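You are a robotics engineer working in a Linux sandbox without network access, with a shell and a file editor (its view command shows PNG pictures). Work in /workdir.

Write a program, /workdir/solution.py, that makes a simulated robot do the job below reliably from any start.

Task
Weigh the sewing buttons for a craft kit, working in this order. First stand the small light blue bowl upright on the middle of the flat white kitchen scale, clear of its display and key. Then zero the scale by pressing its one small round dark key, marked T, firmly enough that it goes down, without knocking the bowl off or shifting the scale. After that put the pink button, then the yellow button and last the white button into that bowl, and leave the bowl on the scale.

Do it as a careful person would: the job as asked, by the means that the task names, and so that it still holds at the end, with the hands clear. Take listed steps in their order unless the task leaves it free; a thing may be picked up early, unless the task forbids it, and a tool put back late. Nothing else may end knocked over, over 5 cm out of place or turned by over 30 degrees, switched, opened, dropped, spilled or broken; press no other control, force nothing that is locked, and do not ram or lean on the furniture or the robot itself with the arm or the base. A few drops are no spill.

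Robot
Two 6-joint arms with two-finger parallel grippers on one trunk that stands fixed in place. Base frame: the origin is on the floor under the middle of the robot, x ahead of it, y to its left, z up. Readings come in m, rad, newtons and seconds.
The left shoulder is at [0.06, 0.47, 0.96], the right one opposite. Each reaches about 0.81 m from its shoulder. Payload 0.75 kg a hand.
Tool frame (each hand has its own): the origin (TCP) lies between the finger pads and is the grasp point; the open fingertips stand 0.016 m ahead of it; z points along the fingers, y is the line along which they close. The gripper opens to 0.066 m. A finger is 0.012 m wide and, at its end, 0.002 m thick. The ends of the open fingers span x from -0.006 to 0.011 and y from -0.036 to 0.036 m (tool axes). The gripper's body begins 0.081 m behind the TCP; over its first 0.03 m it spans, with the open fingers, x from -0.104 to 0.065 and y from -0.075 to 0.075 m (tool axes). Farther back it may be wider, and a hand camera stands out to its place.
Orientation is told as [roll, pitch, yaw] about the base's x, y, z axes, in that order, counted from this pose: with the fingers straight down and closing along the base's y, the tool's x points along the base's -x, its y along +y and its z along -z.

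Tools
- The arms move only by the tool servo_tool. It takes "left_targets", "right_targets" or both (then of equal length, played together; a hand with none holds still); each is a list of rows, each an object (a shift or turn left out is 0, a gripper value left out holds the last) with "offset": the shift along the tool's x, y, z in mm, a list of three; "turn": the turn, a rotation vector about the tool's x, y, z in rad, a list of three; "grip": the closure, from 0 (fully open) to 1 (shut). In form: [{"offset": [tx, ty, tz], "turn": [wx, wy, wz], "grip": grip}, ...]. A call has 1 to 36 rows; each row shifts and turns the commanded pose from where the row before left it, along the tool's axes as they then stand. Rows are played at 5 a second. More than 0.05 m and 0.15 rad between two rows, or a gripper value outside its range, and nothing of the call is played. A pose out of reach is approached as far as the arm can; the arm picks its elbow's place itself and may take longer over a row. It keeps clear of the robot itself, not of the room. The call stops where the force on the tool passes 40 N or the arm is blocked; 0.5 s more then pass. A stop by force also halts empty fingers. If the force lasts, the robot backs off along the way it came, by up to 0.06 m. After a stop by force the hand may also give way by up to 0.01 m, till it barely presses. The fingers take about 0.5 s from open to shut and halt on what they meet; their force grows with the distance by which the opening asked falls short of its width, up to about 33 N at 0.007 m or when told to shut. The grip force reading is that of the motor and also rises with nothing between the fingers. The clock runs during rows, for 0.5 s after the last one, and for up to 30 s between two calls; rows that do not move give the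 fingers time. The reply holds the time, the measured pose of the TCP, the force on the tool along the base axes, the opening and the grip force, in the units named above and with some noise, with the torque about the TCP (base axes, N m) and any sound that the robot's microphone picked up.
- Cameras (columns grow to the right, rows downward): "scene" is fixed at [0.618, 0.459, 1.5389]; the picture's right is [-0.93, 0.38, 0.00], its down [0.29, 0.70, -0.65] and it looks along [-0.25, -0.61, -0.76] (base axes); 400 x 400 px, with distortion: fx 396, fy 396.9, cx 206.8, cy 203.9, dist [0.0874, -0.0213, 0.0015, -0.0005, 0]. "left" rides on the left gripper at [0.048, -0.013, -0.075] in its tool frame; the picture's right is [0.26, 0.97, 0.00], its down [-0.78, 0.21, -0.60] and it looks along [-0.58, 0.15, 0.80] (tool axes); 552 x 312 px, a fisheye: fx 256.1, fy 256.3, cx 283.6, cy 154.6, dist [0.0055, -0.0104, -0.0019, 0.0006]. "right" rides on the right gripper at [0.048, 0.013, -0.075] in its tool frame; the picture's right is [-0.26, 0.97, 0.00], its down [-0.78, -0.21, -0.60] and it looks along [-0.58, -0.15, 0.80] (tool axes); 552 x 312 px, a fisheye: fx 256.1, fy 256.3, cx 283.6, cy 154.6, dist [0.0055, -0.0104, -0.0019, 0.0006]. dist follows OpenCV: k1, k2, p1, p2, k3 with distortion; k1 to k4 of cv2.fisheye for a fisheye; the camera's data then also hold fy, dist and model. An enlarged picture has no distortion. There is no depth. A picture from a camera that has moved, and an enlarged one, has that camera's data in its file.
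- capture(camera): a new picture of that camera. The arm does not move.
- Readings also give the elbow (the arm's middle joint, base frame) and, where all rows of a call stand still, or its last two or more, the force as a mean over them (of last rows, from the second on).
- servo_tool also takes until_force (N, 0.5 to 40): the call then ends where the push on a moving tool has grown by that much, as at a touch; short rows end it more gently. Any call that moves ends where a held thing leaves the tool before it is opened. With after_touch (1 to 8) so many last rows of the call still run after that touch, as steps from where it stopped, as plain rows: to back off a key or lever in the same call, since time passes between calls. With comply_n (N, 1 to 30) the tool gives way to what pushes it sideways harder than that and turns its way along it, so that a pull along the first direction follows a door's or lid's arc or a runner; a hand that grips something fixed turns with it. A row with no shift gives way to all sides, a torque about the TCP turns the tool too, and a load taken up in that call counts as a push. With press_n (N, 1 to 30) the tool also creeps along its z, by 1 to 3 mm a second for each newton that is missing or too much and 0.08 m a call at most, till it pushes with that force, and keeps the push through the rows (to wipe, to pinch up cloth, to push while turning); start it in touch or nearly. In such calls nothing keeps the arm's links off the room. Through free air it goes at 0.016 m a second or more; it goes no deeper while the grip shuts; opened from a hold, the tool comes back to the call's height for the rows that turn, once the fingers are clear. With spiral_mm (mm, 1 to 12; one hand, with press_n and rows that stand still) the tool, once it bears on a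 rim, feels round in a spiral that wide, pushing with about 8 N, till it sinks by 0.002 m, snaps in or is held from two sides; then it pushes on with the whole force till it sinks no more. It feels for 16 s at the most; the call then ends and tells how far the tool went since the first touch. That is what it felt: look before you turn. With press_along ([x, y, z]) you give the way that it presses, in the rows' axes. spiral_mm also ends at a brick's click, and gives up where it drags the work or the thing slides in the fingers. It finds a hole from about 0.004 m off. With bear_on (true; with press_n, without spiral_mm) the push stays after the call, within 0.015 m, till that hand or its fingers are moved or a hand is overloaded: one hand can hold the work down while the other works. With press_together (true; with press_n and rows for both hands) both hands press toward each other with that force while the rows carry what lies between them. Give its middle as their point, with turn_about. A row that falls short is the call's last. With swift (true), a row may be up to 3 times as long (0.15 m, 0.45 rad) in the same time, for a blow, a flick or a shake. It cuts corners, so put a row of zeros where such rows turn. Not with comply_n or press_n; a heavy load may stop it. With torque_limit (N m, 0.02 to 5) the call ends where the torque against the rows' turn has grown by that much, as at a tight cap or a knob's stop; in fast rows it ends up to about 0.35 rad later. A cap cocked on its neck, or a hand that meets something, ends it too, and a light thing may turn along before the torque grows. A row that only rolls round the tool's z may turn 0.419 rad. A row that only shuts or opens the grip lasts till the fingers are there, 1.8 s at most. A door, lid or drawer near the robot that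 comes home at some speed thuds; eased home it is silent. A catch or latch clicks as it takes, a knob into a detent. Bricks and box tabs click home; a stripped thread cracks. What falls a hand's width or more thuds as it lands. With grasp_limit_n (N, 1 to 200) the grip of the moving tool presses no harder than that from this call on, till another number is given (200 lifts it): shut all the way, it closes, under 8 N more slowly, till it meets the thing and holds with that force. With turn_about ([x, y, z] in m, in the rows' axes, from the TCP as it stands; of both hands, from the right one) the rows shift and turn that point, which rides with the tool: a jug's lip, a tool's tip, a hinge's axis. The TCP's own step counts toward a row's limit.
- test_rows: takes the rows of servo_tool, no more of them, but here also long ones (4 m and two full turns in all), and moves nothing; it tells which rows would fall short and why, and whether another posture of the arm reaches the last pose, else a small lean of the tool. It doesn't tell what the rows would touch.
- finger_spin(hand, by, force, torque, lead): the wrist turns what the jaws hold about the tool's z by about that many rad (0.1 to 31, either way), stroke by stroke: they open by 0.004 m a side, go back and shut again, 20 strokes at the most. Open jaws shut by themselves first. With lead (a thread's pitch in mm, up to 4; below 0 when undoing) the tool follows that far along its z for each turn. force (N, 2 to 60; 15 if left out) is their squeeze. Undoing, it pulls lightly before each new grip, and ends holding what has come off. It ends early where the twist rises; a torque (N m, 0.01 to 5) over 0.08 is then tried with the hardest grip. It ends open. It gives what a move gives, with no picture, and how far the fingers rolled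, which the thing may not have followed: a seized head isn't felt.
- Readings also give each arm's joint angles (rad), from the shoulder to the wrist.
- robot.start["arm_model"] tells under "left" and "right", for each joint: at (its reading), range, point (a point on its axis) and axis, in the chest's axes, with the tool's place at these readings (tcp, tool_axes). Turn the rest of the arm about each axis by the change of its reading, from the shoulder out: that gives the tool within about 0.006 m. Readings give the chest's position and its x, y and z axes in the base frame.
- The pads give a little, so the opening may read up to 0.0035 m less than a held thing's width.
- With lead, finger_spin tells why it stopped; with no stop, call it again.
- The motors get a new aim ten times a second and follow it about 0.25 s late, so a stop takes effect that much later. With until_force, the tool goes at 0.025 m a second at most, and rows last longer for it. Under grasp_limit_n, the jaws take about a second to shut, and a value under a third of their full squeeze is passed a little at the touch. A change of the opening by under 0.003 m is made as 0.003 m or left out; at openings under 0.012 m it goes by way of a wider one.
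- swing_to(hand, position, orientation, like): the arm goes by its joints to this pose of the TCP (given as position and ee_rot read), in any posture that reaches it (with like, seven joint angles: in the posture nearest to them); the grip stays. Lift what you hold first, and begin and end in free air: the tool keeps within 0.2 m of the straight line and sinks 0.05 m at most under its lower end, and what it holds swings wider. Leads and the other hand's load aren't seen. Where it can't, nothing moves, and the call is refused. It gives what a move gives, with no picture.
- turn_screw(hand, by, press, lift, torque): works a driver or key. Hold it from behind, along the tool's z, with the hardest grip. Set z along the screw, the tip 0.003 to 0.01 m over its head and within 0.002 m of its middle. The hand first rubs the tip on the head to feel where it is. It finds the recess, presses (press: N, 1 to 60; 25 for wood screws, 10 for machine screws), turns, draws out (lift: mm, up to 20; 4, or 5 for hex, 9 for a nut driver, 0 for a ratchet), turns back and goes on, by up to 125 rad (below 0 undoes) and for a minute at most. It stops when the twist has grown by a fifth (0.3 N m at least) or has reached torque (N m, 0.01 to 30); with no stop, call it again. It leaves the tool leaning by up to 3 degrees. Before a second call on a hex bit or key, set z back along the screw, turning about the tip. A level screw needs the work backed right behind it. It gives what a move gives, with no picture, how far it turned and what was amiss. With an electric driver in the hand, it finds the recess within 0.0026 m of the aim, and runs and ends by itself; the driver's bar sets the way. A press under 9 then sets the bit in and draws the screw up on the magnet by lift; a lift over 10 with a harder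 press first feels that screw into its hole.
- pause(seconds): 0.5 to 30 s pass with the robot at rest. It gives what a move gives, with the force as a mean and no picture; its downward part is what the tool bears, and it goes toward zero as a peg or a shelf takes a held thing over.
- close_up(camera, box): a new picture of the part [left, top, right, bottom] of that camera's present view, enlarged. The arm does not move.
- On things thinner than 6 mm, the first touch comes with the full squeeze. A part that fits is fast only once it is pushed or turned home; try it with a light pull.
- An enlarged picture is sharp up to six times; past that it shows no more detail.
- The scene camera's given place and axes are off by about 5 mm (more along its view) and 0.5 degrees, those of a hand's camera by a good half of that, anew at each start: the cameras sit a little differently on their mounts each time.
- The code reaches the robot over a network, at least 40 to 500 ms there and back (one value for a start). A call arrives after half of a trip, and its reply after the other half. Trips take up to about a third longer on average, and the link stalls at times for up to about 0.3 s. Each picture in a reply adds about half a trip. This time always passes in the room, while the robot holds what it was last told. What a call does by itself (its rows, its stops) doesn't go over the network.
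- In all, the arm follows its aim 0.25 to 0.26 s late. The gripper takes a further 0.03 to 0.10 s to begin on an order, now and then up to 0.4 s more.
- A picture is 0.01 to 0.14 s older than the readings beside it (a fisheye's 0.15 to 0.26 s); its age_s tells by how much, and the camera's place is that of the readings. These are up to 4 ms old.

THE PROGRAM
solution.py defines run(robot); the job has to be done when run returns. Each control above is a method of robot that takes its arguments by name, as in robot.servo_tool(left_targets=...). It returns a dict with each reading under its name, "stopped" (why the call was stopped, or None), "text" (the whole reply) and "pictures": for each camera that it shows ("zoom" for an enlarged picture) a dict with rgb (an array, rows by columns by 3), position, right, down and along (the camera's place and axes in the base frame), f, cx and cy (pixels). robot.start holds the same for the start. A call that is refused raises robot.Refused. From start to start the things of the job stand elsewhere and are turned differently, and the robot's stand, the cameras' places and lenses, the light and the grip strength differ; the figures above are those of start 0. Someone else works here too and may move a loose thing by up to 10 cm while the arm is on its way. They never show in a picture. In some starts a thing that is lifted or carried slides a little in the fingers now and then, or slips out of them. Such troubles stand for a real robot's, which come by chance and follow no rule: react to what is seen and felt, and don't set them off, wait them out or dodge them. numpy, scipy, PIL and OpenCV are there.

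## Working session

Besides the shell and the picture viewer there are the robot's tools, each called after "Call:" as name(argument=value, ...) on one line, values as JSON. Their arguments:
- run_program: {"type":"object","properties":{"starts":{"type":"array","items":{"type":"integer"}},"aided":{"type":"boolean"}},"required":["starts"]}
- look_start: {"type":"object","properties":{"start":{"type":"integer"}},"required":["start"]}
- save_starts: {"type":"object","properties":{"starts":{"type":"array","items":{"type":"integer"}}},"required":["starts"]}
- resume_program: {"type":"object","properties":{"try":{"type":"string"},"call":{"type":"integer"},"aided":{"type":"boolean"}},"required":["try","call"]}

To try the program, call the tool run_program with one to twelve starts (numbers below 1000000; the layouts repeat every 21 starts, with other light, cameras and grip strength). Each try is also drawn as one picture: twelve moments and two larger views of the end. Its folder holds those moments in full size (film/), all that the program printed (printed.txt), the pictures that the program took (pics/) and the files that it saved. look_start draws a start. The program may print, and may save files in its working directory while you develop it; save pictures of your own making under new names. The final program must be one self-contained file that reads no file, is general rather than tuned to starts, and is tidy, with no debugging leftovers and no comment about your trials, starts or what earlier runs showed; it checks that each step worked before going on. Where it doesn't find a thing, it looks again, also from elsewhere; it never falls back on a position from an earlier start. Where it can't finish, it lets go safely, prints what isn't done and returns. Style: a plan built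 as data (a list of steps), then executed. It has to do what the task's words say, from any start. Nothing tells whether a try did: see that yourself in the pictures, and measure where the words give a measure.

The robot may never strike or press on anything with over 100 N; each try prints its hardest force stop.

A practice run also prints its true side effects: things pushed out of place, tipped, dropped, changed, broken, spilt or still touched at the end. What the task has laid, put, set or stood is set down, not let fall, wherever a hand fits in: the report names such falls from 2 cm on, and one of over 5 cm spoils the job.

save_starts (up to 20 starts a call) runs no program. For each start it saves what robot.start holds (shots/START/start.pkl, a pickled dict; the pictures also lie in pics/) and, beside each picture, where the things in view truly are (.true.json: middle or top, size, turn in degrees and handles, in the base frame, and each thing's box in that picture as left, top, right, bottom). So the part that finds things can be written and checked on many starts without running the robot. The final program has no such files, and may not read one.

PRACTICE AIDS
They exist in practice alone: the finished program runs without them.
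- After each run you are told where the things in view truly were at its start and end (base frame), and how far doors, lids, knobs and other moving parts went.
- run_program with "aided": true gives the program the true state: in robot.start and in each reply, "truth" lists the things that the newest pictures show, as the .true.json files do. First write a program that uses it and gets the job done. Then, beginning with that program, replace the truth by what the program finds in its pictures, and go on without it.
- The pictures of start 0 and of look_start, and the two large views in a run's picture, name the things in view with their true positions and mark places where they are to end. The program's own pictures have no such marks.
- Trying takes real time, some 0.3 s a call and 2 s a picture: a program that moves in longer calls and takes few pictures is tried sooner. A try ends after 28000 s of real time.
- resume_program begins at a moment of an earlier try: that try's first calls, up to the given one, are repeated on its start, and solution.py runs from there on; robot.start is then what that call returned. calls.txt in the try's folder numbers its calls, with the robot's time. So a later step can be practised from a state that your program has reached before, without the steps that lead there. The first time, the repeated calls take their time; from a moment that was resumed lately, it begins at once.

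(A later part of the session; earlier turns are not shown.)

```bash
cd /workdir && ls && wc -l src/*.py && cat src/10_head.py src/30_hand.py
```

```text
__pycache__
dev
pics
runs
shots
solution.py
src
start0
  102 src/10_head.py
  246 src/20_vision.py
  288 src/30_hand.py
   50 src/40_match.py
  364 src/50_job.py
 1050 total
"""Weigh sewing buttons: stand the bowl on the scale, zero it, put three buttons into the bowl.

The scene camera tells roughly where things are.  Each hand's camera is matched to the scale and
to its own fingertips, and then guides that hand from close by.  Heights are finished by touch.
All lengths are in metres, all places in the base frame.
"""
from collections import namedtuple
from contextlib import suppress
from copy import copy
from itertools import product

import cv2
import numpy as np
from scipy.ndimage import gaussian_filter1d
from scipy.optimize import least_squares
from scipy.spatial.transform import Rotation

# ---------------------------------------------------------------- the things

TABLE = 0.76
UP = np.array([0.0, 0.0, 1.0])
CORNERS = np.array([(1, 1, 0), (-1, 1, 0), (-1, -1, 0), (1, -1, 0)])

# On the scale, the first axis runs from its middle away from the display, the second to the left.
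SCALE_HALF = np.array([0.110, 0.085])
SCALE_CORNER = 0.020
SCALE_TOP = TABLE + 0.018
PAN_AT = (0.018, 0.0)
KEY_AT = (-0.086, -0.055)
DISPLAY_AT = (-0.087, 0.0)
DISPLAY_HALF = (0.012, 0.030)
BESIDE_PAN = [(0.018, 0.075), (0.018, -0.075), (-0.06, 0.0), (0.095, 0.0)]

# A round thing: radius and height of its visible outline, the share of that outline which has to fit a circle,
# and its ranges of hue, saturation, value and blueness.  A button with a faint outline is told by its four holes.
Round = namedtuple("Round", "name radius height roundness hue saturation value blueness faint",
                   defaults=[(-1, 1), False])
BOWL = Round("bowl", 0.0545, 0.045, 0.5, (160, 230), (0.05, 0.6), (0.35, 2))
KEY = Round("key", 0.009, 0.002, 0.7, (0, 360), (0, 1), (0, 0.55))
PINK = Round("pink button", 0.0123, 0.0025, 0.8, (310, 360), (0.13, 0.85), (0.2, 2))
YELLOW = Round("yellow button", 0.0123, 0.0025, 0.8, (35, 70), (0.25, 1), (0.2, 2))
WHITE = Round("white button", 0.0123, 0.0025, 0.8, (0, 360), (0, 0.16), (0.4, 2), (-1, 0.05))
BOWL_IN_SHADE = BOWL._replace(value=(0.2, 2))
WHITE_ON_PALE = WHITE._replace(roundness=0.4, saturation=(0, 0.25), value=(0.15, 2), faint=True)
HOLES_RADIUS = 0.0036
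HEIGHT_DOUBT = 0.003        # of a place as a hand's camera has it
BOWL_PROFILE = [(BOWL.radius, BOWL.height), (0.049, 0.024), (0.033, 0.008)]      # outer radius, height
BOWL_FLOOR = 0.008
BOWL_WALL_LEAN = np.radians(15)

# ---------------------------------------------------------------- the robot

WORK_MIDDLE = np.array([0.52, 0.0, TABLE])
WORK_RADIUS = 0.42
# Where to look again, from that middle: with the scene camera enlarged, and with the hands' cameras.
ENLARGEMENTS = [(x, y, 0) for x in (-0.12, 0.14) for y in (0.0, 0.24, -0.24)]
LOOKOUTS = [(x, y, 0) for y in (0.08, 0.26, -0.08, -0.26) for x in (-0.15, 0.0, 0.15)]
FULL_OPENING = 0.066
TIP = np.array([0.0035, 0.0, 0.016])          # middle of the fingertips, tool frame
TIP_HALF_WIDTH = 0.0055
FINGERS_DOWN = np.diag([-1.0, 1.0, -1.0])
# What a finger hides from the hand's camera, with a margin: tool frame, y from the finger's inner face.
FINGER_SHADOW = np.array([(0.011, -0.002, 0.018), (-0.005, -0.002, 0.018), (-0.026, 0.0, -0.04), (-0.04, 0.0, -0.085),
                          (-0.04, 0.06, -0.085), (0.02, 0.06, -0.06), (0.021, 0.045, -0.028)])


class Setback(Exception):
    """A step has not worked and may be tried again."""


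def turn(vector):
    return Rotation.from_rotvec(vector).as_matrix()


def turn_vector(matrix):
    return Rotation.from_matrix(matrix).as_rotvec()


def level(angle):
    """The level unit vector with this heading."""
    return np.stack([np.cos(angle), np.sin(angle), np.zeros_like(angle, dtype=float)], axis=-1)


def heading(vector):
    return np.arctan2(vector[1], vector[0])


def apart(a, b):
    """The level distance between places."""
    return np.linalg.norm((np.asarray(a) - b)[..., :2], axis=-1)


def at_height(place, z):
    return np.array([place[0], place[1], z])


def grid(first, second, step):
    """Coordinates of a centred grid with these half sizes, as rows by columns by 1."""
    spans = [np.arange(-round(half / step), round(half / step) + 1) * step for half in (first, second)]
    return [part[..., None] for part in np.meshgrid(*spans)]


# ---------------------------------------------------------------- moving

def attitude(yaw, lean=0.0, toward=None):
    """Tool axes with the camera facing yaw and the fingers leaning out of the vertical toward a heading."""
    toward = yaw if toward is None else toward
    return turn(lean * level(toward - np.pi / 2)) @ turn(yaw * UP) @ FINGERS_DOWN


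def finger_edges(pose, opening):
    """Places along the outer faces of both fingers."""
    back = np.linspace(0, 0.07, 15)
    x, y = TIP_HALF_WIDTH + 0.32 * back, opening / 2 + np.minimum(0.002 + 0.45 * back, 0.028)
    edges = [np.column_stack([i * x, j * y, -back]) for i in (-1, 0, 1) for j in (-1, 1)]
    return pose[0] + np.vstack(edges) @ pose[1].T


def difference(goal, pose):
    """The shift and the turn that take a pose to a goal."""
    return np.append(goal[0] - pose[0], turn_vector(goal[1] @ pose[1].T))


def between(start, end, stride, swing):
    """Even poses from after start up to end, at most stride and swing apart."""
    rotation = turn_vector(start[1].T @ end[1])
    count = int(max(np.linalg.norm(end[0] - start[0]) / stride, np.linalg.norm(rotation) / swing)) + 1
    return [(start[0] + part * (end[0] - start[0]), start[1] @ turn(part * rotation))
            for part in np.arange(1, count + 1) / count]


class Chain:
    """An arm's kinematics, from the robot's own model of it."""

    def __init__(self, start, side):
        model = start["arm_model"][side]
        chest, chest_axes = np.array(start["chest position"]), np.array(start["chest axes"])
        self.moving = np.linalg.norm(model["axis"], axis=1) > 0.5
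        self.angles = np.array(model["at"])[self.moving]
        self.points = chest + np.array(model["point"])[self.moving] @ chest_axes
        self.axes = np.array(model["axis"])[self.moving] @ chest_axes
        self.tcp = chest + np.array(model["tcp"]) @ chest_axes
        self.tool = Rotation.from_matrix((np.array(model["tool_axes"]) @ chest_axes).T).as_matrix()
        self.shoulder, elbow, _, wrist, _ = self.points[1:]
        self.stretch = np.linalg.norm(elbow - self.shoulder) + np.linalg.norm(wrist - elbow)
        self.wrist = self.tool.T @ (wrist - self.tcp)

    def forward(self, angles):
        """The tool's pose at these joint angles, and the Jacobian."""
        rotation, offset, points, axes = np.eye(3), np.zeros(3), [], []
        for point, axis, change in zip(self.points, self.axes, angles - self.angles):
            points.append(rotation @ point + offset)
            axes.append(rotation @ axis)
            rotation = rotation @ turn(axis * change)
            offset = points[-1] - rotation @ point
        place = rotation @ self.tcp + offset
        return (place, rotation @ self.tool), np.hstack([np.cross(axes, place - points), axes]).T

    def inverse(self, pose, angles):
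        """The joint angles for a pose, near the given ones."""
        for _ in range(20):
            reached, jacobian = self.forward(angles)
            error = difference(pose, reached)
            if np.abs(error).max() < 2e-5:
                break
            change = jacobian.T @ np.linalg.solve(jacobian @ jacobian.T + 1e-4 * np.eye(6), error)
            angles = angles + np.clip(change, -0.2, 0.2)
        return angles


class Hand:
    """One arm.  Its poses are (fingertip place, tool axes), corrected by what its camera has shown."""

    FRICTION = np.array([0.0025, 0.021, 0.006, 0.003, 0.005, 0.003])      # how far each joint trails its command
    SAG = 0.03                                                            # of the tool, for each metre of reach
    TRAVEL_HEIGHT = SCALE_TOP + 0.09

    def __init__(self, robot, side):
        self.robot, self.side = robot, side
        self.sign = 1 if side == "left" else -1
        self.chain = Chain(robot.start, side)
        self.reading = robot.start
        self.command = self.read_pose()
        self.lag = np.zeros(6)          # of each joint, by the way it has last turned
        self.trim = np.zeros(6)         # shift and turn that make up for what else keeps the tool off its command
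        self.sight = np.array([-0.38, 0.12 * self.sign, 0.92])      # from the camera past the fingertips
        self.reach = 0.955              # the share of the straight arm's length that is used
        self.taken_at = None            # the pose at which the fingers were shut on something, while they are
        self.parked = self.clicked = False
        self.forget_match()

    def forget_match(self):
        self.twist = np.eye(3)          # true tool axes within the read ones
        self.shift = np.zeros(3)        # true TCP less the read one
        self.mount = np.zeros(3)        # true camera place less the told one, tool frame
        self.gains = np.ones(3)         # white balance

    def read(self, name):
        return np.array(self.reading[f"{self.side}_{name}"])

    def read_pose(self):
        return self.read("position"), Rotation.from_euler("xyz", self.read("ee_rot")).as_matrix() @ FINGERS_DOWN

    def pose(self):
        place, axes = self.read_pose()
        return place + self.shift + axes @ self.twist @ TIP, axes @ self.twist

    def as_read(self, pose):
        return pose[0] - pose[1] @ TIP - self.shift, pose[1] @ self.twist.T

    def outward(self, place):
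        """The heading from the shoulder to a place."""
        return heading(place - self.chain.shoulder)

    def reaches(self, pose):
        """Whether the elbow stays bent at a pose.

        In a nearly straight arm friction reads as a great force, so that posture is kept for far places.
        """
        place, axes = self.as_read(pose)
        share = self.reach + np.interp(np.arccos(min(-axes[2, 2], 1)), np.radians([30, 55]), [0, 0.025])
        return np.linalg.norm(place + axes @ self.chain.wrist - self.chain.shoulder) < share * self.chain.stretch

    def least_lean(self, poses_at, start=0.0):
        """The least lean of the fingers, from start on, at which all of poses_at(lean) are in reach."""
        for lean in np.arange(start, np.radians(60), np.radians(1)):
            if all(self.reaches(pose) for pose in poses_at(lean)):
                return lean
        raise Setback(f"out of the {self.side} hand's reach")

    def send(self, commands, opening=None, **options):
        """Play commanded TCP poses, then rest so that readings and pictures are steady."""
        grip = {} if opening is None else {"grip": float(np.clip(1 - opening / FULL_OPENING, 0, 1))}
        rows = []
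        for command in commands:
            for place, axes in between(self.command, command, 0.045, 0.14):
                rows.append({"offset": (1000 * self.command[1].T @ (place - self.command[0])).tolist(),
                             "turn": turn_vector(self.command[1].T @ axes).tolist(), **grip})
                self.command = place, axes
        rows += [{"offset": [0, 0, 0], **grip}] * 2
        self.parked = False
        for part in np.array_split(rows, len(rows) // 36 + 1):
            try:
                self.reading = self.robot.servo_tool(**{f"{self.side}_targets": list(part)}, **options)
                self.clicked |= "click" in str(self.reading.get("heard"))
                trouble = self.reading["stopped"]
            except self.robot.Refused as refusal:
                trouble = str(refusal)
            if trouble:
                self.command = self.read_pose()
                if "force" in trouble:
                    self.reach = max(self.reach - 0.015, 0.91)
                raise Setback(f"the {self.side} arm was stopped: {trouble}")

    def move(self, *poses, opening=None):
        """Go straight through the poses, allowing for friction and sag, and trim by what is missed."""
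        last, commands = self.read_pose(), []
        angles = self.chain.inverse(last, self.read("joint angles")[self.chain.moving])
        for pose in map(self.as_read, poses):
            for part in between(last, pose, 0.025, 0.11):
                angles, before = self.chain.inverse(part, angles), angles
                self.lag = np.clip(self.lag + 8 * (angles - before), -self.FRICTION, self.FRICTION)
                place, axes = self.chain.forward(angles + self.lag)[0]
                sag = self.SAG * apart(place, self.chain.shoulder) * UP
                commands.append((place + sag + self.trim[:3], turn(self.trim[3:]) @ axes))
            last = pose
        self.send(commands, opening)
        self.trim = np.clip(self.trim + 0.7 * difference(last, self.read_pose()), -0.05, 0.05)

    def settle(self, pose, level_error=0.0015, height_error=0.008):
        """Go to a pose, and correct until the tips are that close to its place."""
        for _ in range(4):
            tip = self.pose()[0]
            if apart(tip, pose[0]) < level_error and abs(tip[2] - pose[0][2]) < height_error:
                break
            self.move(pose)

    def drawn_back(self, pose):
        """The pose drawn back along the fingers to a height at which they clear everything."""
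        tip, axes = pose
        return tip + axes[:, 2] * max(self.TRAVEL_HEIGHT - tip[2], 0) / axes[2, 2], axes

    def travel(self, pose, opening=None):
        """Go to a pose, over the top of everything unless it is close by."""
        here = self.pose()
        if apart(here[0], pose[0]) < 0.02 and np.linalg.norm(turn_vector(here[1].T @ pose[1])) < 0.3:
            self.move(pose, opening=opening)
            return
        if here[0][2] < self.TRAVEL_HEIGHT - 0.01:
            self.move(self.drawn_back(here))
        self.move(self.drawn_back(pose), pose, opening=opening)

    def park(self):
        if not self.parked:
            self.travel((self.chain.shoulder + [0.3, 0.05 * self.sign, 0.02], attitude(0.17 * self.sign)))
            self.parked = True

    def grip(self, opening, **options):
        self.send([self.command], opening, **options)

    def clasp(self, force):
        self.grip(0.0, grasp_limit_n=force)
        self.taken_at = self.pose()

    def holds(self):
        return self.taken_at is not None and self.read("width") > 0.0015

    def carry(self, *poses):
        if self.holds():
            self.move(*poses)
        if not self.holds():
            raise Setback(f"the {self.side} hand is empty")

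    def release(self, clearance):
        """Open each finger by so much."""
        self.taken_at = None
        self.grip(self.read("width") + 2 * clearance)

    def push(self):
        """How hard the hand is pushed upward, friction included."""
        return float(self.read("mean force")[2])

    def lower(self, floor, force, step=0.002):
        """Go on down in short steps until the push has grown by force (True) or the tips are at floor (False).

        Friction takes up the first steps and shows in the push, so that counts from the last step that moved.
        """
        height, sliding = self.pose()[0][2], max(self.push() + 1, 6)
        for _ in range(int((height - floor + 0.04) / step)):
            if height < floor + step / 2:
                break
            self.send([(self.command[0] - step * UP, self.command[1])])
            before, height = height, self.pose()[0][2]
            if before - height > 0.75 * step:
                sliding = self.push()
            elif self.push() > sliding + force:
                return True
        return False

    def rise(self, height):
        """Go straight up until the tips are at this height."""
        tip, axes = self.pose()
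        self.move((at_height(tip, max(height, tip[2])), axes))

    def let_go(self):
        """Set what is held down again, if possible where it was taken, and go up."""
        if self.holds():
            tip, axes = self.taken_at
            with suppress(Setback):
                self.travel((tip + 0.015 * UP, axes))
        if self.holds():
            self.lower(TABLE - 0.01, 2.0)
        if self.taken_at is not None:
            self.release(0.005)
        if not self.parked:
            self.rise(self.TRAVEL_HEIGHT)

    def sighting(self, place, beyond):
        """A pose that has a place in sight between the fingers, this far beyond their tips."""
        def poses_at(lean):
            axes = attitude(self.outward(place), lean)
            return [(place - beyond * axes @ self.sight, axes)]
        return poses_at(self.least_lean(poses_at))[0]

    def overlook(self, place):
        return self.drawn_back(self.sighting(place, 0.1))

    def shoot(self):
        return self.robot.capture(camera=self.side)["pictures"][self.side], self.read_pose(), float(self.read("width"))

    def view(self, shot, with_fingers=False):
        """A shot of this hand's camera as a view from where that camera truly was."""
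        picture, (place, axes), opening = shot
        view = View(picture, self.gains)
        view.origin, view.axes = self.camera(view.origin, view.axes, place, axes)
        for side in () if with_fingers else (1, -1):
            outline = (FINGER_SHADOW + [0, opening / 2, 0]) * [1, side, 1]
            view = view.without(place + self.shift + outline @ (axes @ self.twist).T)
        return view

    def camera(self, told_origin, told_axes, place, axes):
        """The camera's true place and axes, from the told ones and the tool's read pose."""
        true_axes = axes @ self.twist
        return (place + self.shift + true_axes @ (axes.T @ (told_origin - place) + self.mount),
                true_axes @ axes.T @ told_axes)

    def look(self):
        return self.view(self.shoot())
```

```bash
cd /workdir && cat src/50_job.py
```

```text
# ---------------------------------------------------------------- the job

class Job:
    """What is known of the table, and the steps of the plan."""

    PINCH_OPENING = 0.038

    def __init__(self, robot):
        self.robot = robot
        self.hands = {side: Hand(robot, side) for side in ("left", "right")}
        self.scene = None           # the scene camera's newest view
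        self.gains = np.ones(3)     # its white balance
        self.scale = None
        self.bowl = None            # the middle of its foot, once it stands on the scale
        self.doubted_from = []      # the camera places from which it has seemed moved since it was last carried
        self.taken = set()          # the buttons that a hand has picked up
        self.laid = set()           # those that it has let go inside the bowl

    # ------------------------------------------------------------ finding

    def park(self, but=None):
        for hand in self.hands.values():
            if hand is not but:
                hand.park()

    def hand_for(self, place):
        """The hand nearer to a place, with the other one out of its way."""
        hand = min(self.hands.values(), key=lambda each: apart(each.chain.shoulder, place))
        self.park(but=hand)
        return hand

    def survey(self):
        """With the arms out of the way, look through the scene camera, and follow the scale if it has moved."""
        self.park()
        picture = self.robot.capture(camera="scene")["pictures"]["scene"]
        scale = find_scale(View(picture))
        if scale and (self.scale is None or apart(scale.point(KEY_AT), self.scale.point(KEY_AT)) > 0.015):
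            self.scale = scale
        self.scene = View(picture, self.gains)

    def enlarged(self, middle, half):
        """The scene camera's view of a level square, enlarged."""
        corners = self.scene.pixels(middle + half * CORNERS)
        box = np.clip([corners.min(0), corners.max(0)], 0, self.scene.rgb.shape[1::-1]).astype(int)
        if np.ptp(box, axis=0).min() < 40:
            return self.scene
        return View(self.robot.close_up(camera="scene", box=box.ravel().tolist())["pictures"]["zoom"], self.scene.gains)

    def views(self):
        """One view of the table after another, first the scene camera's, then the hands' from above."""
        yield self.scene
        for offset in ENLARGEMENTS:
            self.park()
            yield self.enlarged(WORK_MIDDLE + offset, 0.17)
        close = [] if self.bowl is None else self.scale.point(BESIDE_PAN)
        for place, beyond in [*product(close, [0.1]), *product(WORK_MIDDLE + LOOKOUTS, [0.22])]:
            hand = self.hand_for(place)
            hand.travel(hand.drawn_back(hand.sighting(place, beyond)), opening=FULL_OPENING)
            yield hand.look()

    def ground(self, place):
        return at_height(place, SCALE_TOP if self.scale.outside(place) < 0 else TABLE)

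    def spot(self, view, thing, near, reach):
        """Where a view shows a thing on the table or on the scale, within reach of a place, or None."""
        if thing is not BOWL and self.bowl is not None:
            for radius, height in BOWL_PROFILE:
                view = view.without(self.bowl + height * UP + radius * level(np.linspace(0, 2 * np.pi, 24)))
        for height in sorted((TABLE, SCALE_TOP), key=lambda z: abs(z - near[2])):
            found = find_round(view, look_of(thing, height), at_height(near, height), reach)
            if found is not None and self.ground(found)[2] == height:
                return found
        return None

    def home_in(self, hand, thing, place, pose_for, opening=FULL_OPENING):
        """Look at a thing from pose_for(its place) until it shows where it was expected.  Gives place and view."""
        for _ in range(4):
            hand.travel(pose_for(place), opening)
            view = hand.look()
            seen = self.spot(view, thing, place, 0.13)
            if seen is None:
                raise Setback(f"the {thing.name} is not where it was")
            if apart(seen, place) < 0.015:
                return seen, view
            place = seen
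        raise Setback(f"the {thing.name} does not stay in place")

    def search(self, thing):
        """Bring the nearer hand over a thing.  Gives that hand, the thing's place and the hand's view of it."""
        for view in self.views():
            place = self.spot(view, thing, WORK_MIDDLE, WORK_RADIUS)
            if place is not None:
                hand = self.hand_for(place)
                with suppress(Setback):
                    return hand, *self.home_in(hand, thing, place, lambda each: hand.overlook(each + thing.height * UP))
        raise Setback(f"the {thing.name} is not to be seen")

    def look_into_bowl(self, hand, near):
        """Find the bowl's place anew, and return the view of it."""
        self.bowl = None
        place, view = self.home_in(hand, BOWL, near, lambda foot: hand.overlook(foot + BOWL.height / 2 * UP))
        self.bowl = self.ground(place)
        return view

    def off_pan(self, place):
        return np.inf if place is None else apart(place, self.scale.point(PAN_AT))

    # ------------------------------------------------------------ getting ready

    def find_the_scale(self):
        self.scale = self.scale or next(filter(None, map(find_scale, self.views())), None)
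        if self.scale is None:
            raise Setback("the scale is not to be seen")
        self.gains = self.scale.white_gains(self.scene)

    def match_camera(self, side):
        hand, scale = self.hands[side], self.scale
        hand.forget_match()
        hand.travel(hand.sighting(scale.middle, 0.28), opening=FULL_OPENING)
        shots = [hand.shoot()]
        view = hand.view(shots[0])
        hand.gains = scale.white_gains(view)
        fit_to_scale(hand, shots, scale, rough_scale(view))
        hand.travel(hand.sighting(scale.point(PAN_AT), 0.1), opening=0.034)
        shots.append(hand.shoot())
        fit_to_fingertips(hand, shots[1])
        fit_to_scale(hand, shots, scale)
        self.survey()
        if self.scale is not scale:
            raise Setback("the scale has been moved")

    # ------------------------------------------------------------ the bowl

    def stand_bowl(self):
        pan = self.scale.point(PAN_AT)
        hand, place, _ = self.search(BOWL)
        if self.off_pan(place) > 0.015:
            self.doubted_from.clear()
            self.carry_bowl(hand, place, pan)
        self.look_into_bowl(hand, pan)
        if self.off_pan(self.bowl) > 0.015:
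            raise Setback("the bowl does not stand on the middle of the scale")

    def carry_bowl(self, hand, place, goal):
        """Take the bowl by the near part of its wall, and set it down by touch."""
        def astride(foot, above=0.0):
            """The fingers on either side of the wall of a bowl that stands at foot, or higher by so much."""
            toward = hand.outward(foot)
            rim = foot + BOWL.height * UP - (BOWL.radius - 0.002) * level(toward)

            def poses_at(lean):
                axes = attitude(toward - hand.sign * np.pi / 2, lean, toward)
                return [(rim + 0.018 * axes[:, 2] + above * UP, axes)]
            return poses_at(hand.least_lean(poses_at, BOWL_WALL_LEAN))[0]

        def before(foot):
            tip, axes = astride(foot)
            return tip - 0.05 * axes[:, 2], axes

        place, _ = self.home_in(hand, BOWL, place, before)
        hand.grip(0.04)
        hand.settle(astride(place), 0.003, 0.004)
        hand.clasp(40)
        hand.carry(astride(at_height(place, goal[2]), 0.028), astride(goal, 0.028))
        hand.carry(astride(goal, 0.014))
        hand.lower(astride(goal, -0.012)[0][2], 2.0)
        hand.release(0.012)
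        hand.move(hand.drawn_back(hand.pose()))

    def keep_bowl_on_scale(self):
        """Stand the bowl on the scale again if it has left its place."""
        pan = self.scale.point(PAN_AT)
        if self.off_pan(self.spot(self.enlarged(pan, 0.15), BOWL, pan, 0.05)) > 0.025 or self.off_pan(self.bowl) > 0.025:
            self.stand_bowl()
            self.survey()

    def check_bowl(self, view, may_be_hidden=False):
        """Give up the bowl's place if a view shows the bowl elsewhere, or too little of its colour there.

        A view is not believed again where a proper look has found such a doubt groundless.
        """
        if any(np.linalg.norm(view.origin - origin) < 0.02 for origin in self.doubted_from):
            return
        place = self.spot(view, BOWL, self.bowl, 0.11)
        if place is not None:
            stands = apart(place, self.bowl) < 0.025
        else:
            colours = view.from_above(self.bowl + BOWL.height * UP, 0.032, 0.002)[1]
            stands = may_be_hidden or tinted(colours, BOWL_IN_SHADE).sum() >= 0.45 * np.isfinite(colours[..., 0]).sum()
        if not stands:
            self.doubted_from.append(view.origin)
            self.bowl = None
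            raise Setback("the bowl seems to have been moved")

    # ------------------------------------------------------------ the key

    def look_at_display(self, hand):
        """The hand's view of the display, with the bowl still in its place behind it."""
        hand.travel(hand.sighting(self.scale.point(DISPLAY_AT), 0.08), opening=FULL_OPENING)
        view = hand.look()
        self.check_bowl(view)
        return view

    def shows_zero(self, hand):
        """Whether the display has a single figure, where the bowl's weight has more.  None if it cannot be read."""
        width = self.scale.print_width(self.look_at_display(hand))
        if width is None:
            hand.park()
            width = self.scale.print_width(self.enlarged(self.scale.point(DISPLAY_AT), 0.08))
        return None if width is None else width < 0.036

    def zero_scale(self):
        self.keep_bowl_on_scale()
        key = self.scale.point(KEY_AT)
        hand = self.hand_for(key)
        self.look_at_display(hand)
        for force in (7, 12):
            key, _ = self.home_in(hand, KEY, key, lambda place: hand.sighting(place, 0.035))
            axes = hand.sighting(key, 0.0)[1]
            hand.grip(0.0, grasp_limit_n=10)
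            hand.settle((key + 0.018 * UP, axes))
            hand.move((key + 0.011 * UP, axes))
            hand.clicked = False
            hand.lower(key[2] - 0.015, force)
            hand.rise(key[2] + 0.05)
            zero = self.shows_zero(hand)
            if hand.clicked if zero is None else zero:
                return
        raise Setback("the display does not show zero")

    # ------------------------------------------------------------ the buttons

    def pinch_axes(self, hand, view, place):
        """The tool axes at which the fingers find the most bare ground and room around a button."""
        places, colours = view.from_above(place, 0.035, 0.001)
        around = (apart(places, place) > 0.016) & np.isfinite(colours).all(2)
        taken = around & (np.linalg.norm(colours - np.median(colours[around], 0), axis=2) > 0.25)
        options = []
        for swing, lean in product(np.radians(np.arange(-90, 91, 10)), np.radians(np.arange(0, 33, 4))):
            yaw = hand.outward(place) + swing
            axes = attitude(yaw, lean)
            if not hand.reaches((place, axes)):
                continue
            along, across = (np.abs((places - place) @ level(yaw + part)) for part in (0, np.pi / 2))
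            covered = taken[(along < TIP_HALF_WIDTH + 0.004) & (across < self.PINCH_OPENING / 2 + 0.007)].mean()
            edges = np.vstack([finger_edges((tip, axes), self.PINCH_OPENING)
                               for tip in (place + 0.005 * UP, place - 0.035 * axes @ hand.sight)])
            room = min(np.min(self.scale.outside(edges[edges[:, 2] < SCALE_TOP]), initial=0.01),
                       np.min(apart(edges[edges[:, 2] < SCALE_TOP + BOWL.height + 0.005], self.bowl)) - BOWL.radius)
            options.append((10 * covered - 200 * room + 2 * lean + 0.2 * abs(swing), axes))
        if not options:
            raise Setback(f"out of the {hand.side} hand's reach")
        return min(options, key=lambda option: option[0])[1]

    def pick_up(self, hand, button, place, view):
        """Set the open fingertips down on either side of a button, and take it by its edge."""
        axes = self.pinch_axes(hand, view, place)
        aim, _ = self.home_in(hand, button, place, lambda each: (each - 0.035 * axes @ hand.sight, axes), self.PINCH_OPENING)
        if apart(aim, place) > 0.02:
            raise Setback(f"the {button.name} has been moved")
        self.check_bowl(self.enlarged(self.bowl, 0.16), may_be_hidden=True)
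        for _ in range(4):
            hand.settle((aim + 0.014 * UP, axes))
            hand.move((aim + 0.008 * UP, axes))
            hand.lower(aim[2] - 0.015, 2.5)
            tip = hand.pose()[0]
            seen = find_round(hand.look(), look_of(button, self.ground(aim)[2], 0.6), tip, 0.02)
            if seen is None:
                raise Setback(f"the {button.name} is not between the fingers")
            if np.all(np.abs(axes.T @ (seen - tip)) < [0.0035, 0.005, 0.004]):
                hand.clasp(15)
                return
            aim = at_height(aim + 0.8 * (seen - tip), seen[2])
            hand.rise(aim[2] + 0.022)
        raise Setback(f"the fingers do not come down on either side of the {button.name}")

    def lay_in_bowl(self, hand):
        """Carry what the hand holds low to the bowl and over its rim, and let go just above what lies in it."""
        toward = hand.outward(self.bowl)
        high, low = BOWL.height + 0.022, BOWL_FLOOR + 0.014 + 0.003 * len(self.laid)

        def way_in(lean):
            beyond = 0.002 + 0.013 * np.tan(lean)       # so that the leaning fingers clear the near rim
            stations = ((-0.085, high), (-0.033, high), (beyond, BOWL.height + 0.007), (beyond, low + 0.007))
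            return [(self.bowl + along * level(toward) + up * UP, attitude(toward, lean)) for along, up in stations]

        outside, past_rim, over, inside = way_in(hand.least_lean(way_in))
        heights = self.bowl[2] + np.array([high, 0.025])
        hand.carry(*[(at_height(tip, np.interp(apart(tip, self.bowl), (0.1, 0.15), heights)), axes)
                     for tip, axes in [hand.pose(), *between(hand.pose(), outside, 0.024, 0.1)]])
        hand.settle(outside, 0.006, 0.004)
        hand.carry(past_rim, over)
        self.check_bowl(hand.look())
        hand.carry(inside)
        hand.lower(self.bowl[2] + low, 2.5)
        hand.release(0.0025)
        hand.rise(outside[0][2])

    def shows_in_bowl(self, hand, button):
        view = self.look_into_bowl(hand, self.bowl)
        floor = self.bowl + (BOWL_FLOOR + 0.004) * UP
        return find_round(view, look_of(button, floor[2], 0.45), floor, 0.035) is not None

    def put_in_bowl(self, button):
        self.keep_bowl_on_scale()
        if button in self.taken and self.shows_in_bowl(self.hand_for(self.bowl), button):
            return
        try:
            hand, place, view = self.search(button)
        except Setback:
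            if button not in self.laid:
                raise
            print(f"the {button.name} is hidden in the bowl: it was let go there, and it lies nowhere else")
            return
        self.laid.discard(button)
        self.pick_up(hand, button, place, view)
        self.taken.add(button)
        self.lay_in_bowl(hand)
        self.laid.add(button)
        if not self.shows_in_bowl(hand, button):
            raise Setback(f"the {button.name} does not show in the bowl")

    def check_result(self):
        self.keep_bowl_on_scale()


# Each step: what it is for, its action and that action's arguments.
PLAN = [
    ("find the scale", Job.find_the_scale),
    ("match the left hand's camera", Job.match_camera, "left"),
    ("match the right hand's camera", Job.match_camera, "right"),
    ("stand the bowl on the scale", Job.stand_bowl),
    ("zero the scale", Job.zero_scale),
    ("put the pink button into the bowl", Job.put_in_bowl, PINK),
    ("put the yellow button into the bowl", Job.put_in_bowl, YELLOW),
    ("put the white button into the bowl", Job.put_in_bowl, WHITE),
    ("leave the bowl on the scale", Job.check_result),
]
ATTEMPTS = 8


def carry_out(job, title, action, *arguments):
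    """Try a step until it has worked (True) or the attempts are used up (False)."""
    for _ in range(ATTEMPTS):
        try:
            job.survey()
            action(job, *arguments)
            return True
        except Setback as setback:
            print(f"{title}: {setback}")
            for hand in job.hands.values():
                with suppress(Setback):
                    hand.let_go()
    return False


def run(robot):
    job = Job(robot)
    remaining = list(PLAN)
    while remaining and carry_out(job, *remaining[0]):
        del remaining[0]
    with suppress(Setback):
        job.park()
    print("not done: " + "; ".join(step[0] for step in remaining) if remaining else "done")
```

```bash
cd /workdir && cat src/20_vision.py src/40_match.py; cat dev/build.sh; cat dev/devwrap.py
```

```text
# ---------------------------------------------------------------- seeing

class View:
    """A picture with its camera.  What it does not show reads as NaN."""

    def __init__(self, picture, gains=1.0):
        self.gains = gains
        self.rgb = (picture["rgb"] / 255 * gains).astype(np.float32)
        self.origin = np.array(picture["position"], float)
        self.axes = Rotation.from_matrix(
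            np.column_stack([picture[axis] for axis in ("right", "down", "along")])).as_matrix()
        self.focal = np.array([picture["f"], picture.get("fy", picture["f"])])
        self.centre = np.array([picture["cx"], picture["cy"]])
        self.dist = picture.get("dist", np.zeros(5))
        self.fisheye = picture.get("model") == "fisheye"
        if self.fisheye:
            rows, columns = np.indices(self.rgb.shape[:2])
            self.rgb[np.hypot(columns - self.centre[0], rows - self.centre[1]) > 1.03 * self.focal[0]] = np.nan

    def pixels(self, points):
        x, y, z = np.moveaxis((points - self.origin) @ self.axes, -1, 0)
        if self.fisheye:
            off = np.hypot(x, y) + 1e-9
            angle = np.arctan2(off, z)
            stretch = angle * np.polyval([*self.dist[::-1], 1], angle ** 2) / off
            return np.stack([x * stretch, y * stretch], -1) * self.focal + self.centre
        k1, k2, p1, p2, k3 = self.dist
        x, y = (np.clip(part / np.maximum(z, 1e-6), -2, 2) for part in (x, y))
        r2 = x * x + y * y
        stretch = np.polyval([k3, k2, k1, 1], np.minimum(r2, 1))
        return np.stack([x * stretch + 2 * p1 * x * y + p2 * (r2 + 2 * x * x),
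                         y * stretch + 2 * p2 * x * y + p1 * (r2 + 2 * y * y)], -1) * self.focal + self.centre

    def colours(self, points):
        """The colours at an array (rows by columns by 3) of places."""
        return cv2.remap(self.rgb, self.pixels(points).astype(np.float32), None, cv2.INTER_LINEAR,
                         borderMode=cv2.BORDER_CONSTANT, borderValue=(np.nan,) * 3)

    def from_above(self, middle, half, step):
        """The places of a level square around a middle, and their colours."""
        x, y = grid(half, half, step)
        places = middle + x * [1, 0, 0] + y * [0, 1, 0]
        return places, self.colours(places)

    def without(self, outline):
        """This view with what lies within a closed line of places marked as not shown."""
        line = np.concatenate(np.linspace(outline, np.roll(outline, -1, 0), 12, axis=1))
        mask = cv2.fillPoly(np.zeros(self.rgb.shape[:2], np.uint8), [self.pixels(line).astype(np.int32)], 1)
        view = copy(self)
        view.rgb = np.where(mask[..., None], np.float32(np.nan), self.rgb)
        return view

    def edges(self, points, normals, span):
        """The strongest edge within span of each point along its normal, where that stretch is shown."""
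        steps = np.linspace(-span, span, 41)
        profiles = self.colours(points[:, None] + steps[:, None] * normals[:, None])
        shown = np.isfinite(profiles).all((1, 2))
        slope = np.linalg.norm(gaussian_filter1d(profiles[shown], 1.2, axis=1, order=1, mode="nearest"), axis=2)
        near_peak = np.abs(steps - steps[slope.argmax(1)][:, None]) < 0.4 * span
        weight = np.maximum(slope - 0.6 * slope.max(1, keepdims=True), 1e-9) * near_peak
        return points[shown] + (weight @ steps / weight.sum(1))[:, None] * normals[shown]


def hsv(colours):
    return np.moveaxis(cv2.cvtColor(np.nan_to_num(colours), cv2.COLOR_RGB2HSV), -1, 0)


def tinted(colours, thing):
    """Which of the colours could be the thing's."""
    hue, saturation, value = hsv(colours)
    blueness = (colours[..., 2] - colours[..., 0]) / (value + 1e-6)
    tests = ((hue, thing.hue), (saturation, thing.saturation), (value, thing.value), (blueness, thing.blueness))
    return np.all([(part >= low) & (part <= high) for part, (low, high) in tests], axis=0)


def whitish(colours, share):
    """Which of the colours are white, where at least this share of them is."""
    _, saturation, value = hsv(colours)
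    return (saturation < 0.25) & (value > 0.7 * np.quantile(value, 1 - share))


def summed(image, kernel):
    return cv2.filter2D(image.astype(np.float32), -1, kernel / np.abs(kernel).sum(), borderType=cv2.BORDER_CONSTANT)


class Scale:
    """The place and heading of the scale's top."""

    def __init__(self, x, y, yaw):
        self.middle = np.array([x, y, SCALE_TOP])
        self.yaw = yaw
        self.axes = level(np.array([yaw, yaw + np.pi / 2]))

    def point(self, local):
        return self.middle + np.asarray(local) @ self.axes

    def outside(self, points):
        """How far places lie outside the outline, seen from above."""
        beyond = np.abs((points - self.middle) @ self.axes.T) - (SCALE_HALF - SCALE_CORNER)
        return np.linalg.norm(np.maximum(beyond, 0), axis=-1) + np.minimum(beyond.max(-1), 0) - SCALE_CORNER

    def edges(self, view, span):
        """Where the view shows the outline, looking within span of where it should be."""
        points, normals = [], []
        for axis in (0, 1):
            along = np.linspace(-1, 1, 25)[:, None] * (SCALE_HALF[1 - axis] - SCALE_CORNER) * self.axes[1 - axis]
            for normal in (self.axes[axis], -self.axes[axis]):
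                points.append(self.middle + SCALE_HALF[axis] * normal + along)
                normals.append(np.tile(normal, (len(along), 1)))
        return view.edges(np.vstack(points), np.vstack(normals), span)

    def print_width(self, view):
        """How wide the centred print on the display is, or None where part of it is hidden or lost in glare."""
        step = 0.0003
        along, across = grid(DISPLAY_HALF[0] - 0.004, DISPLAY_HALF[1] + 0.002, step)
        value = view.colours(self.point(DISPLAY_AT + np.concatenate([along, across], -1))).mean(2)
        if np.isnan(value).any():
            return None
        ground = cv2.morphologyEx(value, cv2.MORPH_CLOSE, np.ones((round(0.008 / step), 1)))
        inked = across.ravel()[::value.shape[1]][(value < 0.75 * ground).sum(1) > 3]
        if not len(inked) or np.ptp(inked) < 0.02 or abs(inked[0] + inked[-1]) / 2 > 0.006:
            return None
        return np.ptp(inked)

    def white_gains(self, view):
        """The factors for red, green and blue that make the top come out white, and not dim, in this view."""
        colours = view.colours(self.point(np.concatenate(grid(*(SCALE_HALF - 0.01), 0.005), -1))).reshape(-1, 3)
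        colours = colours[whitish(colours[None], 0.25)[0]]
        if len(colours) < 50:
            return np.ones(3)
        white = np.median(colours[colours.max(1) <= np.percentile(colours.max(1), 50)], 0)
        return max(white.mean(), 0.8) / white


def rough_scale(view):
    """The white oblong of the scale's size in this view, either way round, or None."""
    step = 0.005
    places, colours = view.from_above(at_height(WORK_MIDDLE, SCALE_TOP), WORK_RADIUS, step)
    white = whitish(colours, 0.02)
    x, y = grid(0.16, 0.16, step)
    best, found = 0.4, None
    for yaw in np.radians(np.arange(0, 180, 4)):
        outside = Scale(0, 0, yaw).outside(x * [1, 0, 0] + y * [0, 1, 0])
        score = summed(white, (outside < 0) & (outside > -0.03)) - summed(white, (outside > 0) & (outside < 0.015))
        if score.max() > best:
            best, found = score.max(), Scale(*places.reshape(-1, 3)[score.argmax(), :2], yaw)
    return found


def find_scale(view):
    """The scale as this view shows it, with its key at the right corner, or None."""
    rough = rough_scale(view)
    if rough is None:
        return None
    pose, bloom = [*rough.middle[:2], rough.yaw], 0.0       # a bright outline shows a little too large
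    for span in (0.015, 0.007):
        edges = Scale(*pose).edges(view, span)
        if len(edges) < 60:
            return None
        fit = least_squares(lambda p: Scale(*p[:3]).outside(edges) - p[3], [*pose, bloom],
                            loss="cauchy", f_scale=span / 5)
        pose, bloom = fit.x[:3], fit.x[3]
    if np.sum(np.abs(fit.fun) < 0.003) < 60 or abs(bloom) > 0.006:
        return None
    circles = np.array([0.6, 1.7])[:, None, None] * KEY.radius * level(np.linspace(0, 2 * np.pi, 16))
    for scale in (Scale(*pose), Scale(*pose + [0, 0, np.pi])):
        key, around = hsv(view.colours(scale.point(KEY_AT) + circles))[2]
        if 0 < key.mean() < 0.85 * np.percentile(around, 20):
            return scale
    return None


def look_of(thing, ground, roundness=1.0):
    """What to look for where a thing lies on a ground of this height, with at most this much roundness."""
    if thing is WHITE and ground > TABLE:
        return WHITE_ON_PALE
    return thing._replace(roundness=min(roundness, thing.roundness))


def round_candidates(view, thing, near, reach):
    """Rough middles and radii of circles with the thing's size and colour, the best first."""
    step = min(thing.radius / 12, 0.002)
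    places, colours = view.from_above(near, reach + 1.3 * thing.radius, step)
    colours = cv2.GaussianBlur(colours, (3, 3), 0)
    dx, dy = (cv2.Sobel(colours, -1, *order, scale=1 / 8) for order in ((1, 0), (0, 1)))
    shown = np.isfinite(dx + dy).all(2)
    dx, dy = np.nan_to_num(dx), np.nan_to_num(dy)
    if thing.name == BOWL.name:       # only sharp edges count: its inside and its shadow shade off in rings
        dx, dy = (part - cv2.GaussianBlur(part, (0, 0), 0.004 / step) for part in (dx, dy))
    power = (dx * dx + dy * dy).sum(2)
    weight = shown / np.maximum(power, 0.03 ** 2)
    cos2, sin2 = weight * (dx * dx - dy * dy).sum(2), weight * 2 * (dx * dy).sum(2)
    matching = shown & tinted(colours, thing)

    x, y = (part[..., 0] for part in grid(1.3 * thing.radius, 1.3 * thing.radius, step))
    radius, angle = np.hypot(x, y), np.arctan2(y, x)
    face = radius < 0.85 * thing.radius
    share = summed(matching, face) / np.maximum(summed(shown, face), 0.15)
    sizes = thing.radius * np.linspace(0.9, 1.1, 5)
    scores = []
    for size in sizes:
        ring = np.exp(-((radius - size) / step) ** 2)
        aligned = summed(cos2, ring * np.cos(2 * angle)) + summed(sin2, ring * np.sin(2 * angle))
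        scores.append(aligned * 2 / np.pi / np.maximum(summed(shown, ring), 0.5))
    score = np.max(scores, 0) * np.minimum(share / 0.7, 1) * (share > 0.4) * (apart(places, near) < reach)
    for _ in range(6):
        peak = np.unravel_index(score.argmax(), score.shape)
        if score[peak] < 0.35:
            return
        yield places[peak], sizes[np.argmax([each[peak] for each in scores])]
        score[apart(places, places[peak]) < thing.radius] = 0


def shows_holes(view, middle):
    """Whether the brightness dips four times on a small circle at about this place."""
    middles = view.from_above(middle, 0.002, 0.0005)[0].reshape(-1, 1, 3)
    value = view.colours(middles + HOLES_RADIUS * level(np.linspace(0, 2 * np.pi, 32, endpoint=False))).mean(2)
    waves = np.abs(np.fft.rfft(value))
    return np.any((waves[:, 4] > 0.75 * np.linalg.norm(waves[:, 1:8], axis=1)) & (waves[:, 4] > 0.01 * waves[:, 0]))


def find_round(view, thing, near, reach):
    """The middle of a round thing's foot, within reach of a place, or None.

    The outline's apparent size corrects the height of that place, unless the outline is too faint.
    """
    normals = level(np.linspace(0, 2 * np.pi, 72, endpoint=False))
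    for middle, radius in round_candidates(view, thing, near + thing.height * UP, reach):
        grain = max(np.linalg.norm(middle - view.origin) / view.focal[0], 0.03 * thing.radius)
        for span in (3 * grain, 2 * grain):
            edges = view.edges(middle + radius * normals, normals, span)
            fit = least_squares(lambda p: np.append(apart(edges[:, :2], p[:2]) - p[2], 0), [*middle[:2], radius],
                                loss="cauchy", f_scale=grain / 2)
            middle, radius = np.array([*fit.x[:2], middle[2]]), fit.x[2]
        agreeing = np.sum(np.abs(fit.fun) < grain)
        face = view.colours(middle + radius * np.linspace(0.3, 0.8, 4)[:, None, None] * normals)
        if (agreeing < max(22, thing.roundness * len(edges)) or abs(radius / thing.radius - 1) > 0.16
                or tinted(face, thing).sum() < 0.55 * np.isfinite(face[..., 0]).sum()
                or thing.faint and not shows_holes(view, middle)):
            continue
        size_doubt = (view.origin[2] - middle[2]) * 0.4 * grain / thing.radius * len(normals) / agreeing
        trust = 0 if thing.faint else HEIGHT_DOUBT ** 2 / (HEIGHT_DOUBT ** 2 + size_doubt ** 2)
        return middle + trust * (thing.radius / radius - 1) * (middle - view.origin) - thing.height * UP
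    return None


# ---------------------------------------------------------------- matching a hand's camera

def fit_to_scale(hand, shots, scale, first_guess=None):
    """Set the hand's twist and shift so that its shots show the scale's outline where the scale is."""
    told = [View(shot[0]) for shot in shots]

    def misfit(values):
        hand.twist, hand.shift = turn(values[:3]), values[3:]
        parts = [values[:3] / 0.07, values[3:] / 0.02]
        for shot, view, rays in zip(shots, told, edge_rays):
            origin, axes = hand.camera(view.origin, view.axes, *shot[1])
            rays = rays @ axes.T
            parts.append(scale.outside(origin + rays * (SCALE_TOP - origin[2]) / rays[:, 2:]) / 0.001)
        return np.concatenate(parts)

    guess = first_guess or scale
    for span in (0.025, 0.012, 0.005, 0.004):
        edge_rays = [(guess.edges(view, span) - view.origin) @ view.axes for view in map(hand.view, shots)]
        start = np.append(turn_vector(hand.twist), hand.shift)
        fit = least_squares(misfit, start, loss="cauchy", f_scale=span / 0.005, x_scale=[0.05] * 3 + [0.01] * 3)
        agreeing = np.sum(np.abs(misfit(fit.x)[6:]) < 2)
        guess = scale
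    if agreeing < 40 * len(shots) or np.linalg.norm(hand.shift) > 0.06 or np.linalg.norm(fit.x[:3]) > 0.25:
        hand.forget_match()
        raise Setback(f"the {hand.side} camera does not show the scale as expected")


def fit_to_fingertips(hand, shot):
    """Set where the camera sits on the hand, from a shot of the dark fingertips before the white scale."""
    _, (place, axes), opening = shot
    view = hand.view(shot, with_fingers=True)
    tcp, axes = place + hand.shift, axes @ hand.twist
    camera = axes.T @ (view.origin - tcp)
    x, y = grid(0.014, 0.014, 0.0002)
    rays = []
    for side in (1, -1):
        window = TIP + [TIP_HALF_WIDTH, side * opening / 2, 0] + x * [1, 0, 0] + y * [0, 1, 0]
        value = hsv(view.colours(tcp + window @ axes.T))[2]
        count, labels, stats, _ = cv2.connectedComponentsWithStats((value < 0.6 * value.max()).astype(np.uint8))
        if count < 2 or not 0.08 < stats[1:, cv2.CC_STAT_AREA].max() / value.size < 0.7:
            raise Setback(f"the {hand.side} fingertips do not show against the scale")
        finger = window[labels == 1 + stats[1:, cv2.CC_STAT_AREA].argmax()]
        rays.append(finger[np.argmax(finger @ [1, -0.6 * side, 0])] - camera)
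    corners = np.array(rays) * opening / (rays[0][1] - rays[1][1])
    change = TIP + [TIP_HALF_WIDTH, 0, 0] - corners.mean(0) - camera
    if np.linalg.norm(hand.mount + change) > 0.015:
        raise Setback(f"the {hand.side} fingertips are not where they should show")
    hand.mount = hand.mount + change


#!/bin/bash
cd /workdir; cat src/[1-9]*.py > dev/core.py
if [ "$1" = final ]; then cp dev/core.py solution.py; else cat dev/core.py dev/devwrap.py > solution.py; fi
python3 -m py_compile solution.py && wc -l dev/core.py


import pickle, traceback
LOG=[]; KEEP=[]; NOTES=[]
def note(*a):
    NOTES.append(' '.join(str(np.round(x,1)) if isinstance(x,(np.ndarray,float)) else str(x) for x in a))
def keep(*a): KEEP.append(a)
class Proxy:
    def __init__(s,robot): s.r=robot; s.start=robot.start; s.Refused=robot.Refused; LOG.append(('start',{},robot.start))
    def __getattr__(s,n):
        f=getattr(s.r,n)
        def g(**k):
            r=f(**k); LOG.append((n,k,r)); return r
        return g
_move=Hand.move
def _logged_move(self,*poses,**k):
    _move(self,*poses,**k); p,R=self.pose(); g=poses[-1]
    note(f'  [{len(LOG)-1}] mv',self.side[0],g[0]*1000,'err',(p-g[0])*1000,np.degrees(turn_vector(R@g[1].T)),'F',self.push(),'w',float(self.read('width'))*1000)
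Hand.move=_logged_move
_lower=Hand.lower
def _logged_lower(self,*a,**k):
    n=len(LOG); f=self.push(); r=_lower(self,*a,**k)
    note(f'  [{len(LOG)-1}] lower',r,'tip',self.pose()[0]*1000,'F',f,' '.join(f"{x[2][self.side+'_mean force'][2]:.1f}@{x[2][self.side+'_position'][2]*1000:.1f}" for x in LOG[n:])); return r
Hand.lower=_logged_lower
_grip=Hand.grip
def _logged_grip(self,*a,**k):
    r=_grip(self,*a,**k); note(f'  [{len(LOG)-1}] grip',float(a[0])*1000.,'->',float(self.read('width'))*1000,'gf',float(self.read('gripper_force')),'F',self.push()); return r
Hand.grip=_logged_grip
_find=find_round
def find_round(view,thing,near,reach,*a,**k):
    r=_find(view,thing,near,reach,*a,**k); note(f'  [{len(LOG)-1}] find',thing.name,'near',near*1000,reach*1000,'->',None if r is None else (r-near)*1000)
    keep('find',len(LOG)-1,view.origin,view.axes,thing.name,near,reach,r); return r
_pw=Scale.print_width
def _logged_pw(self,view):
    r=_pw(self,view); note(f'  [{len(LOG)-1}] print_width',None if r is None else r*1000); keep('display',len(LOG)-1,view.origin,view.axes,self.middle,self.yaw); return r
Scale.print_width=_logged_pw
_lib=Job.look_into_bowl
def _logged_lib(self,*a):
    view=_lib(self,*a); keep('inbowl', len(LOG)-1, view.origin, view.axes, view.gains, self.bowl, ''); return view
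Job.look_into_bowl=_logged_lib
_cb=Job.check_bowl
def _logged_cb(self,view,**k):
    keep('check', len(LOG)-1, view.origin, view.axes, view.gains, self.bowl)
    note(f'  [{len(LOG)-1}] blue',float(100*tinted(view.from_above(self.bowl + BOWL.height * UP, 0.032, 0.002)[1],BOWL).mean())); _cb(self,view,**k)
Job.check_bowl=_logged_cb
_mc=Job.match_camera
def _logged_mc(self,side):
    _mc(self,side); h=self.hands[side]; note('calib',side,np.degrees(turn_vector(h.twist)),h.shift*1000,h.mount*1000); keep('scale',self.scale.middle,self.scale.yaw)
def _titled(title,f):
    def g(*a):
        note(f'== [{len(LOG)-1}]',title); return (_logged_mc if f is _mc else f)(*a)
    return g
PLAN=[(t,_titled(t,f),*a) for t,f,*a in PLAN]
_print=print
def print(*a): _print(*a); note('!!',f'[{len(LOG)-1}]',*a)
np.set_printoptions(suppress=True)
_run=run
def run(robot):
    try: _run(Proxy(robot))
    except Exception: traceback.print_exc(); NOTES.append(traceback.format_exc())
    pickle.dump((LOG,KEEP),open('log.pkl','wb')); open('notes.txt','w').write('\n'.join(NOTES)+'\n')
```

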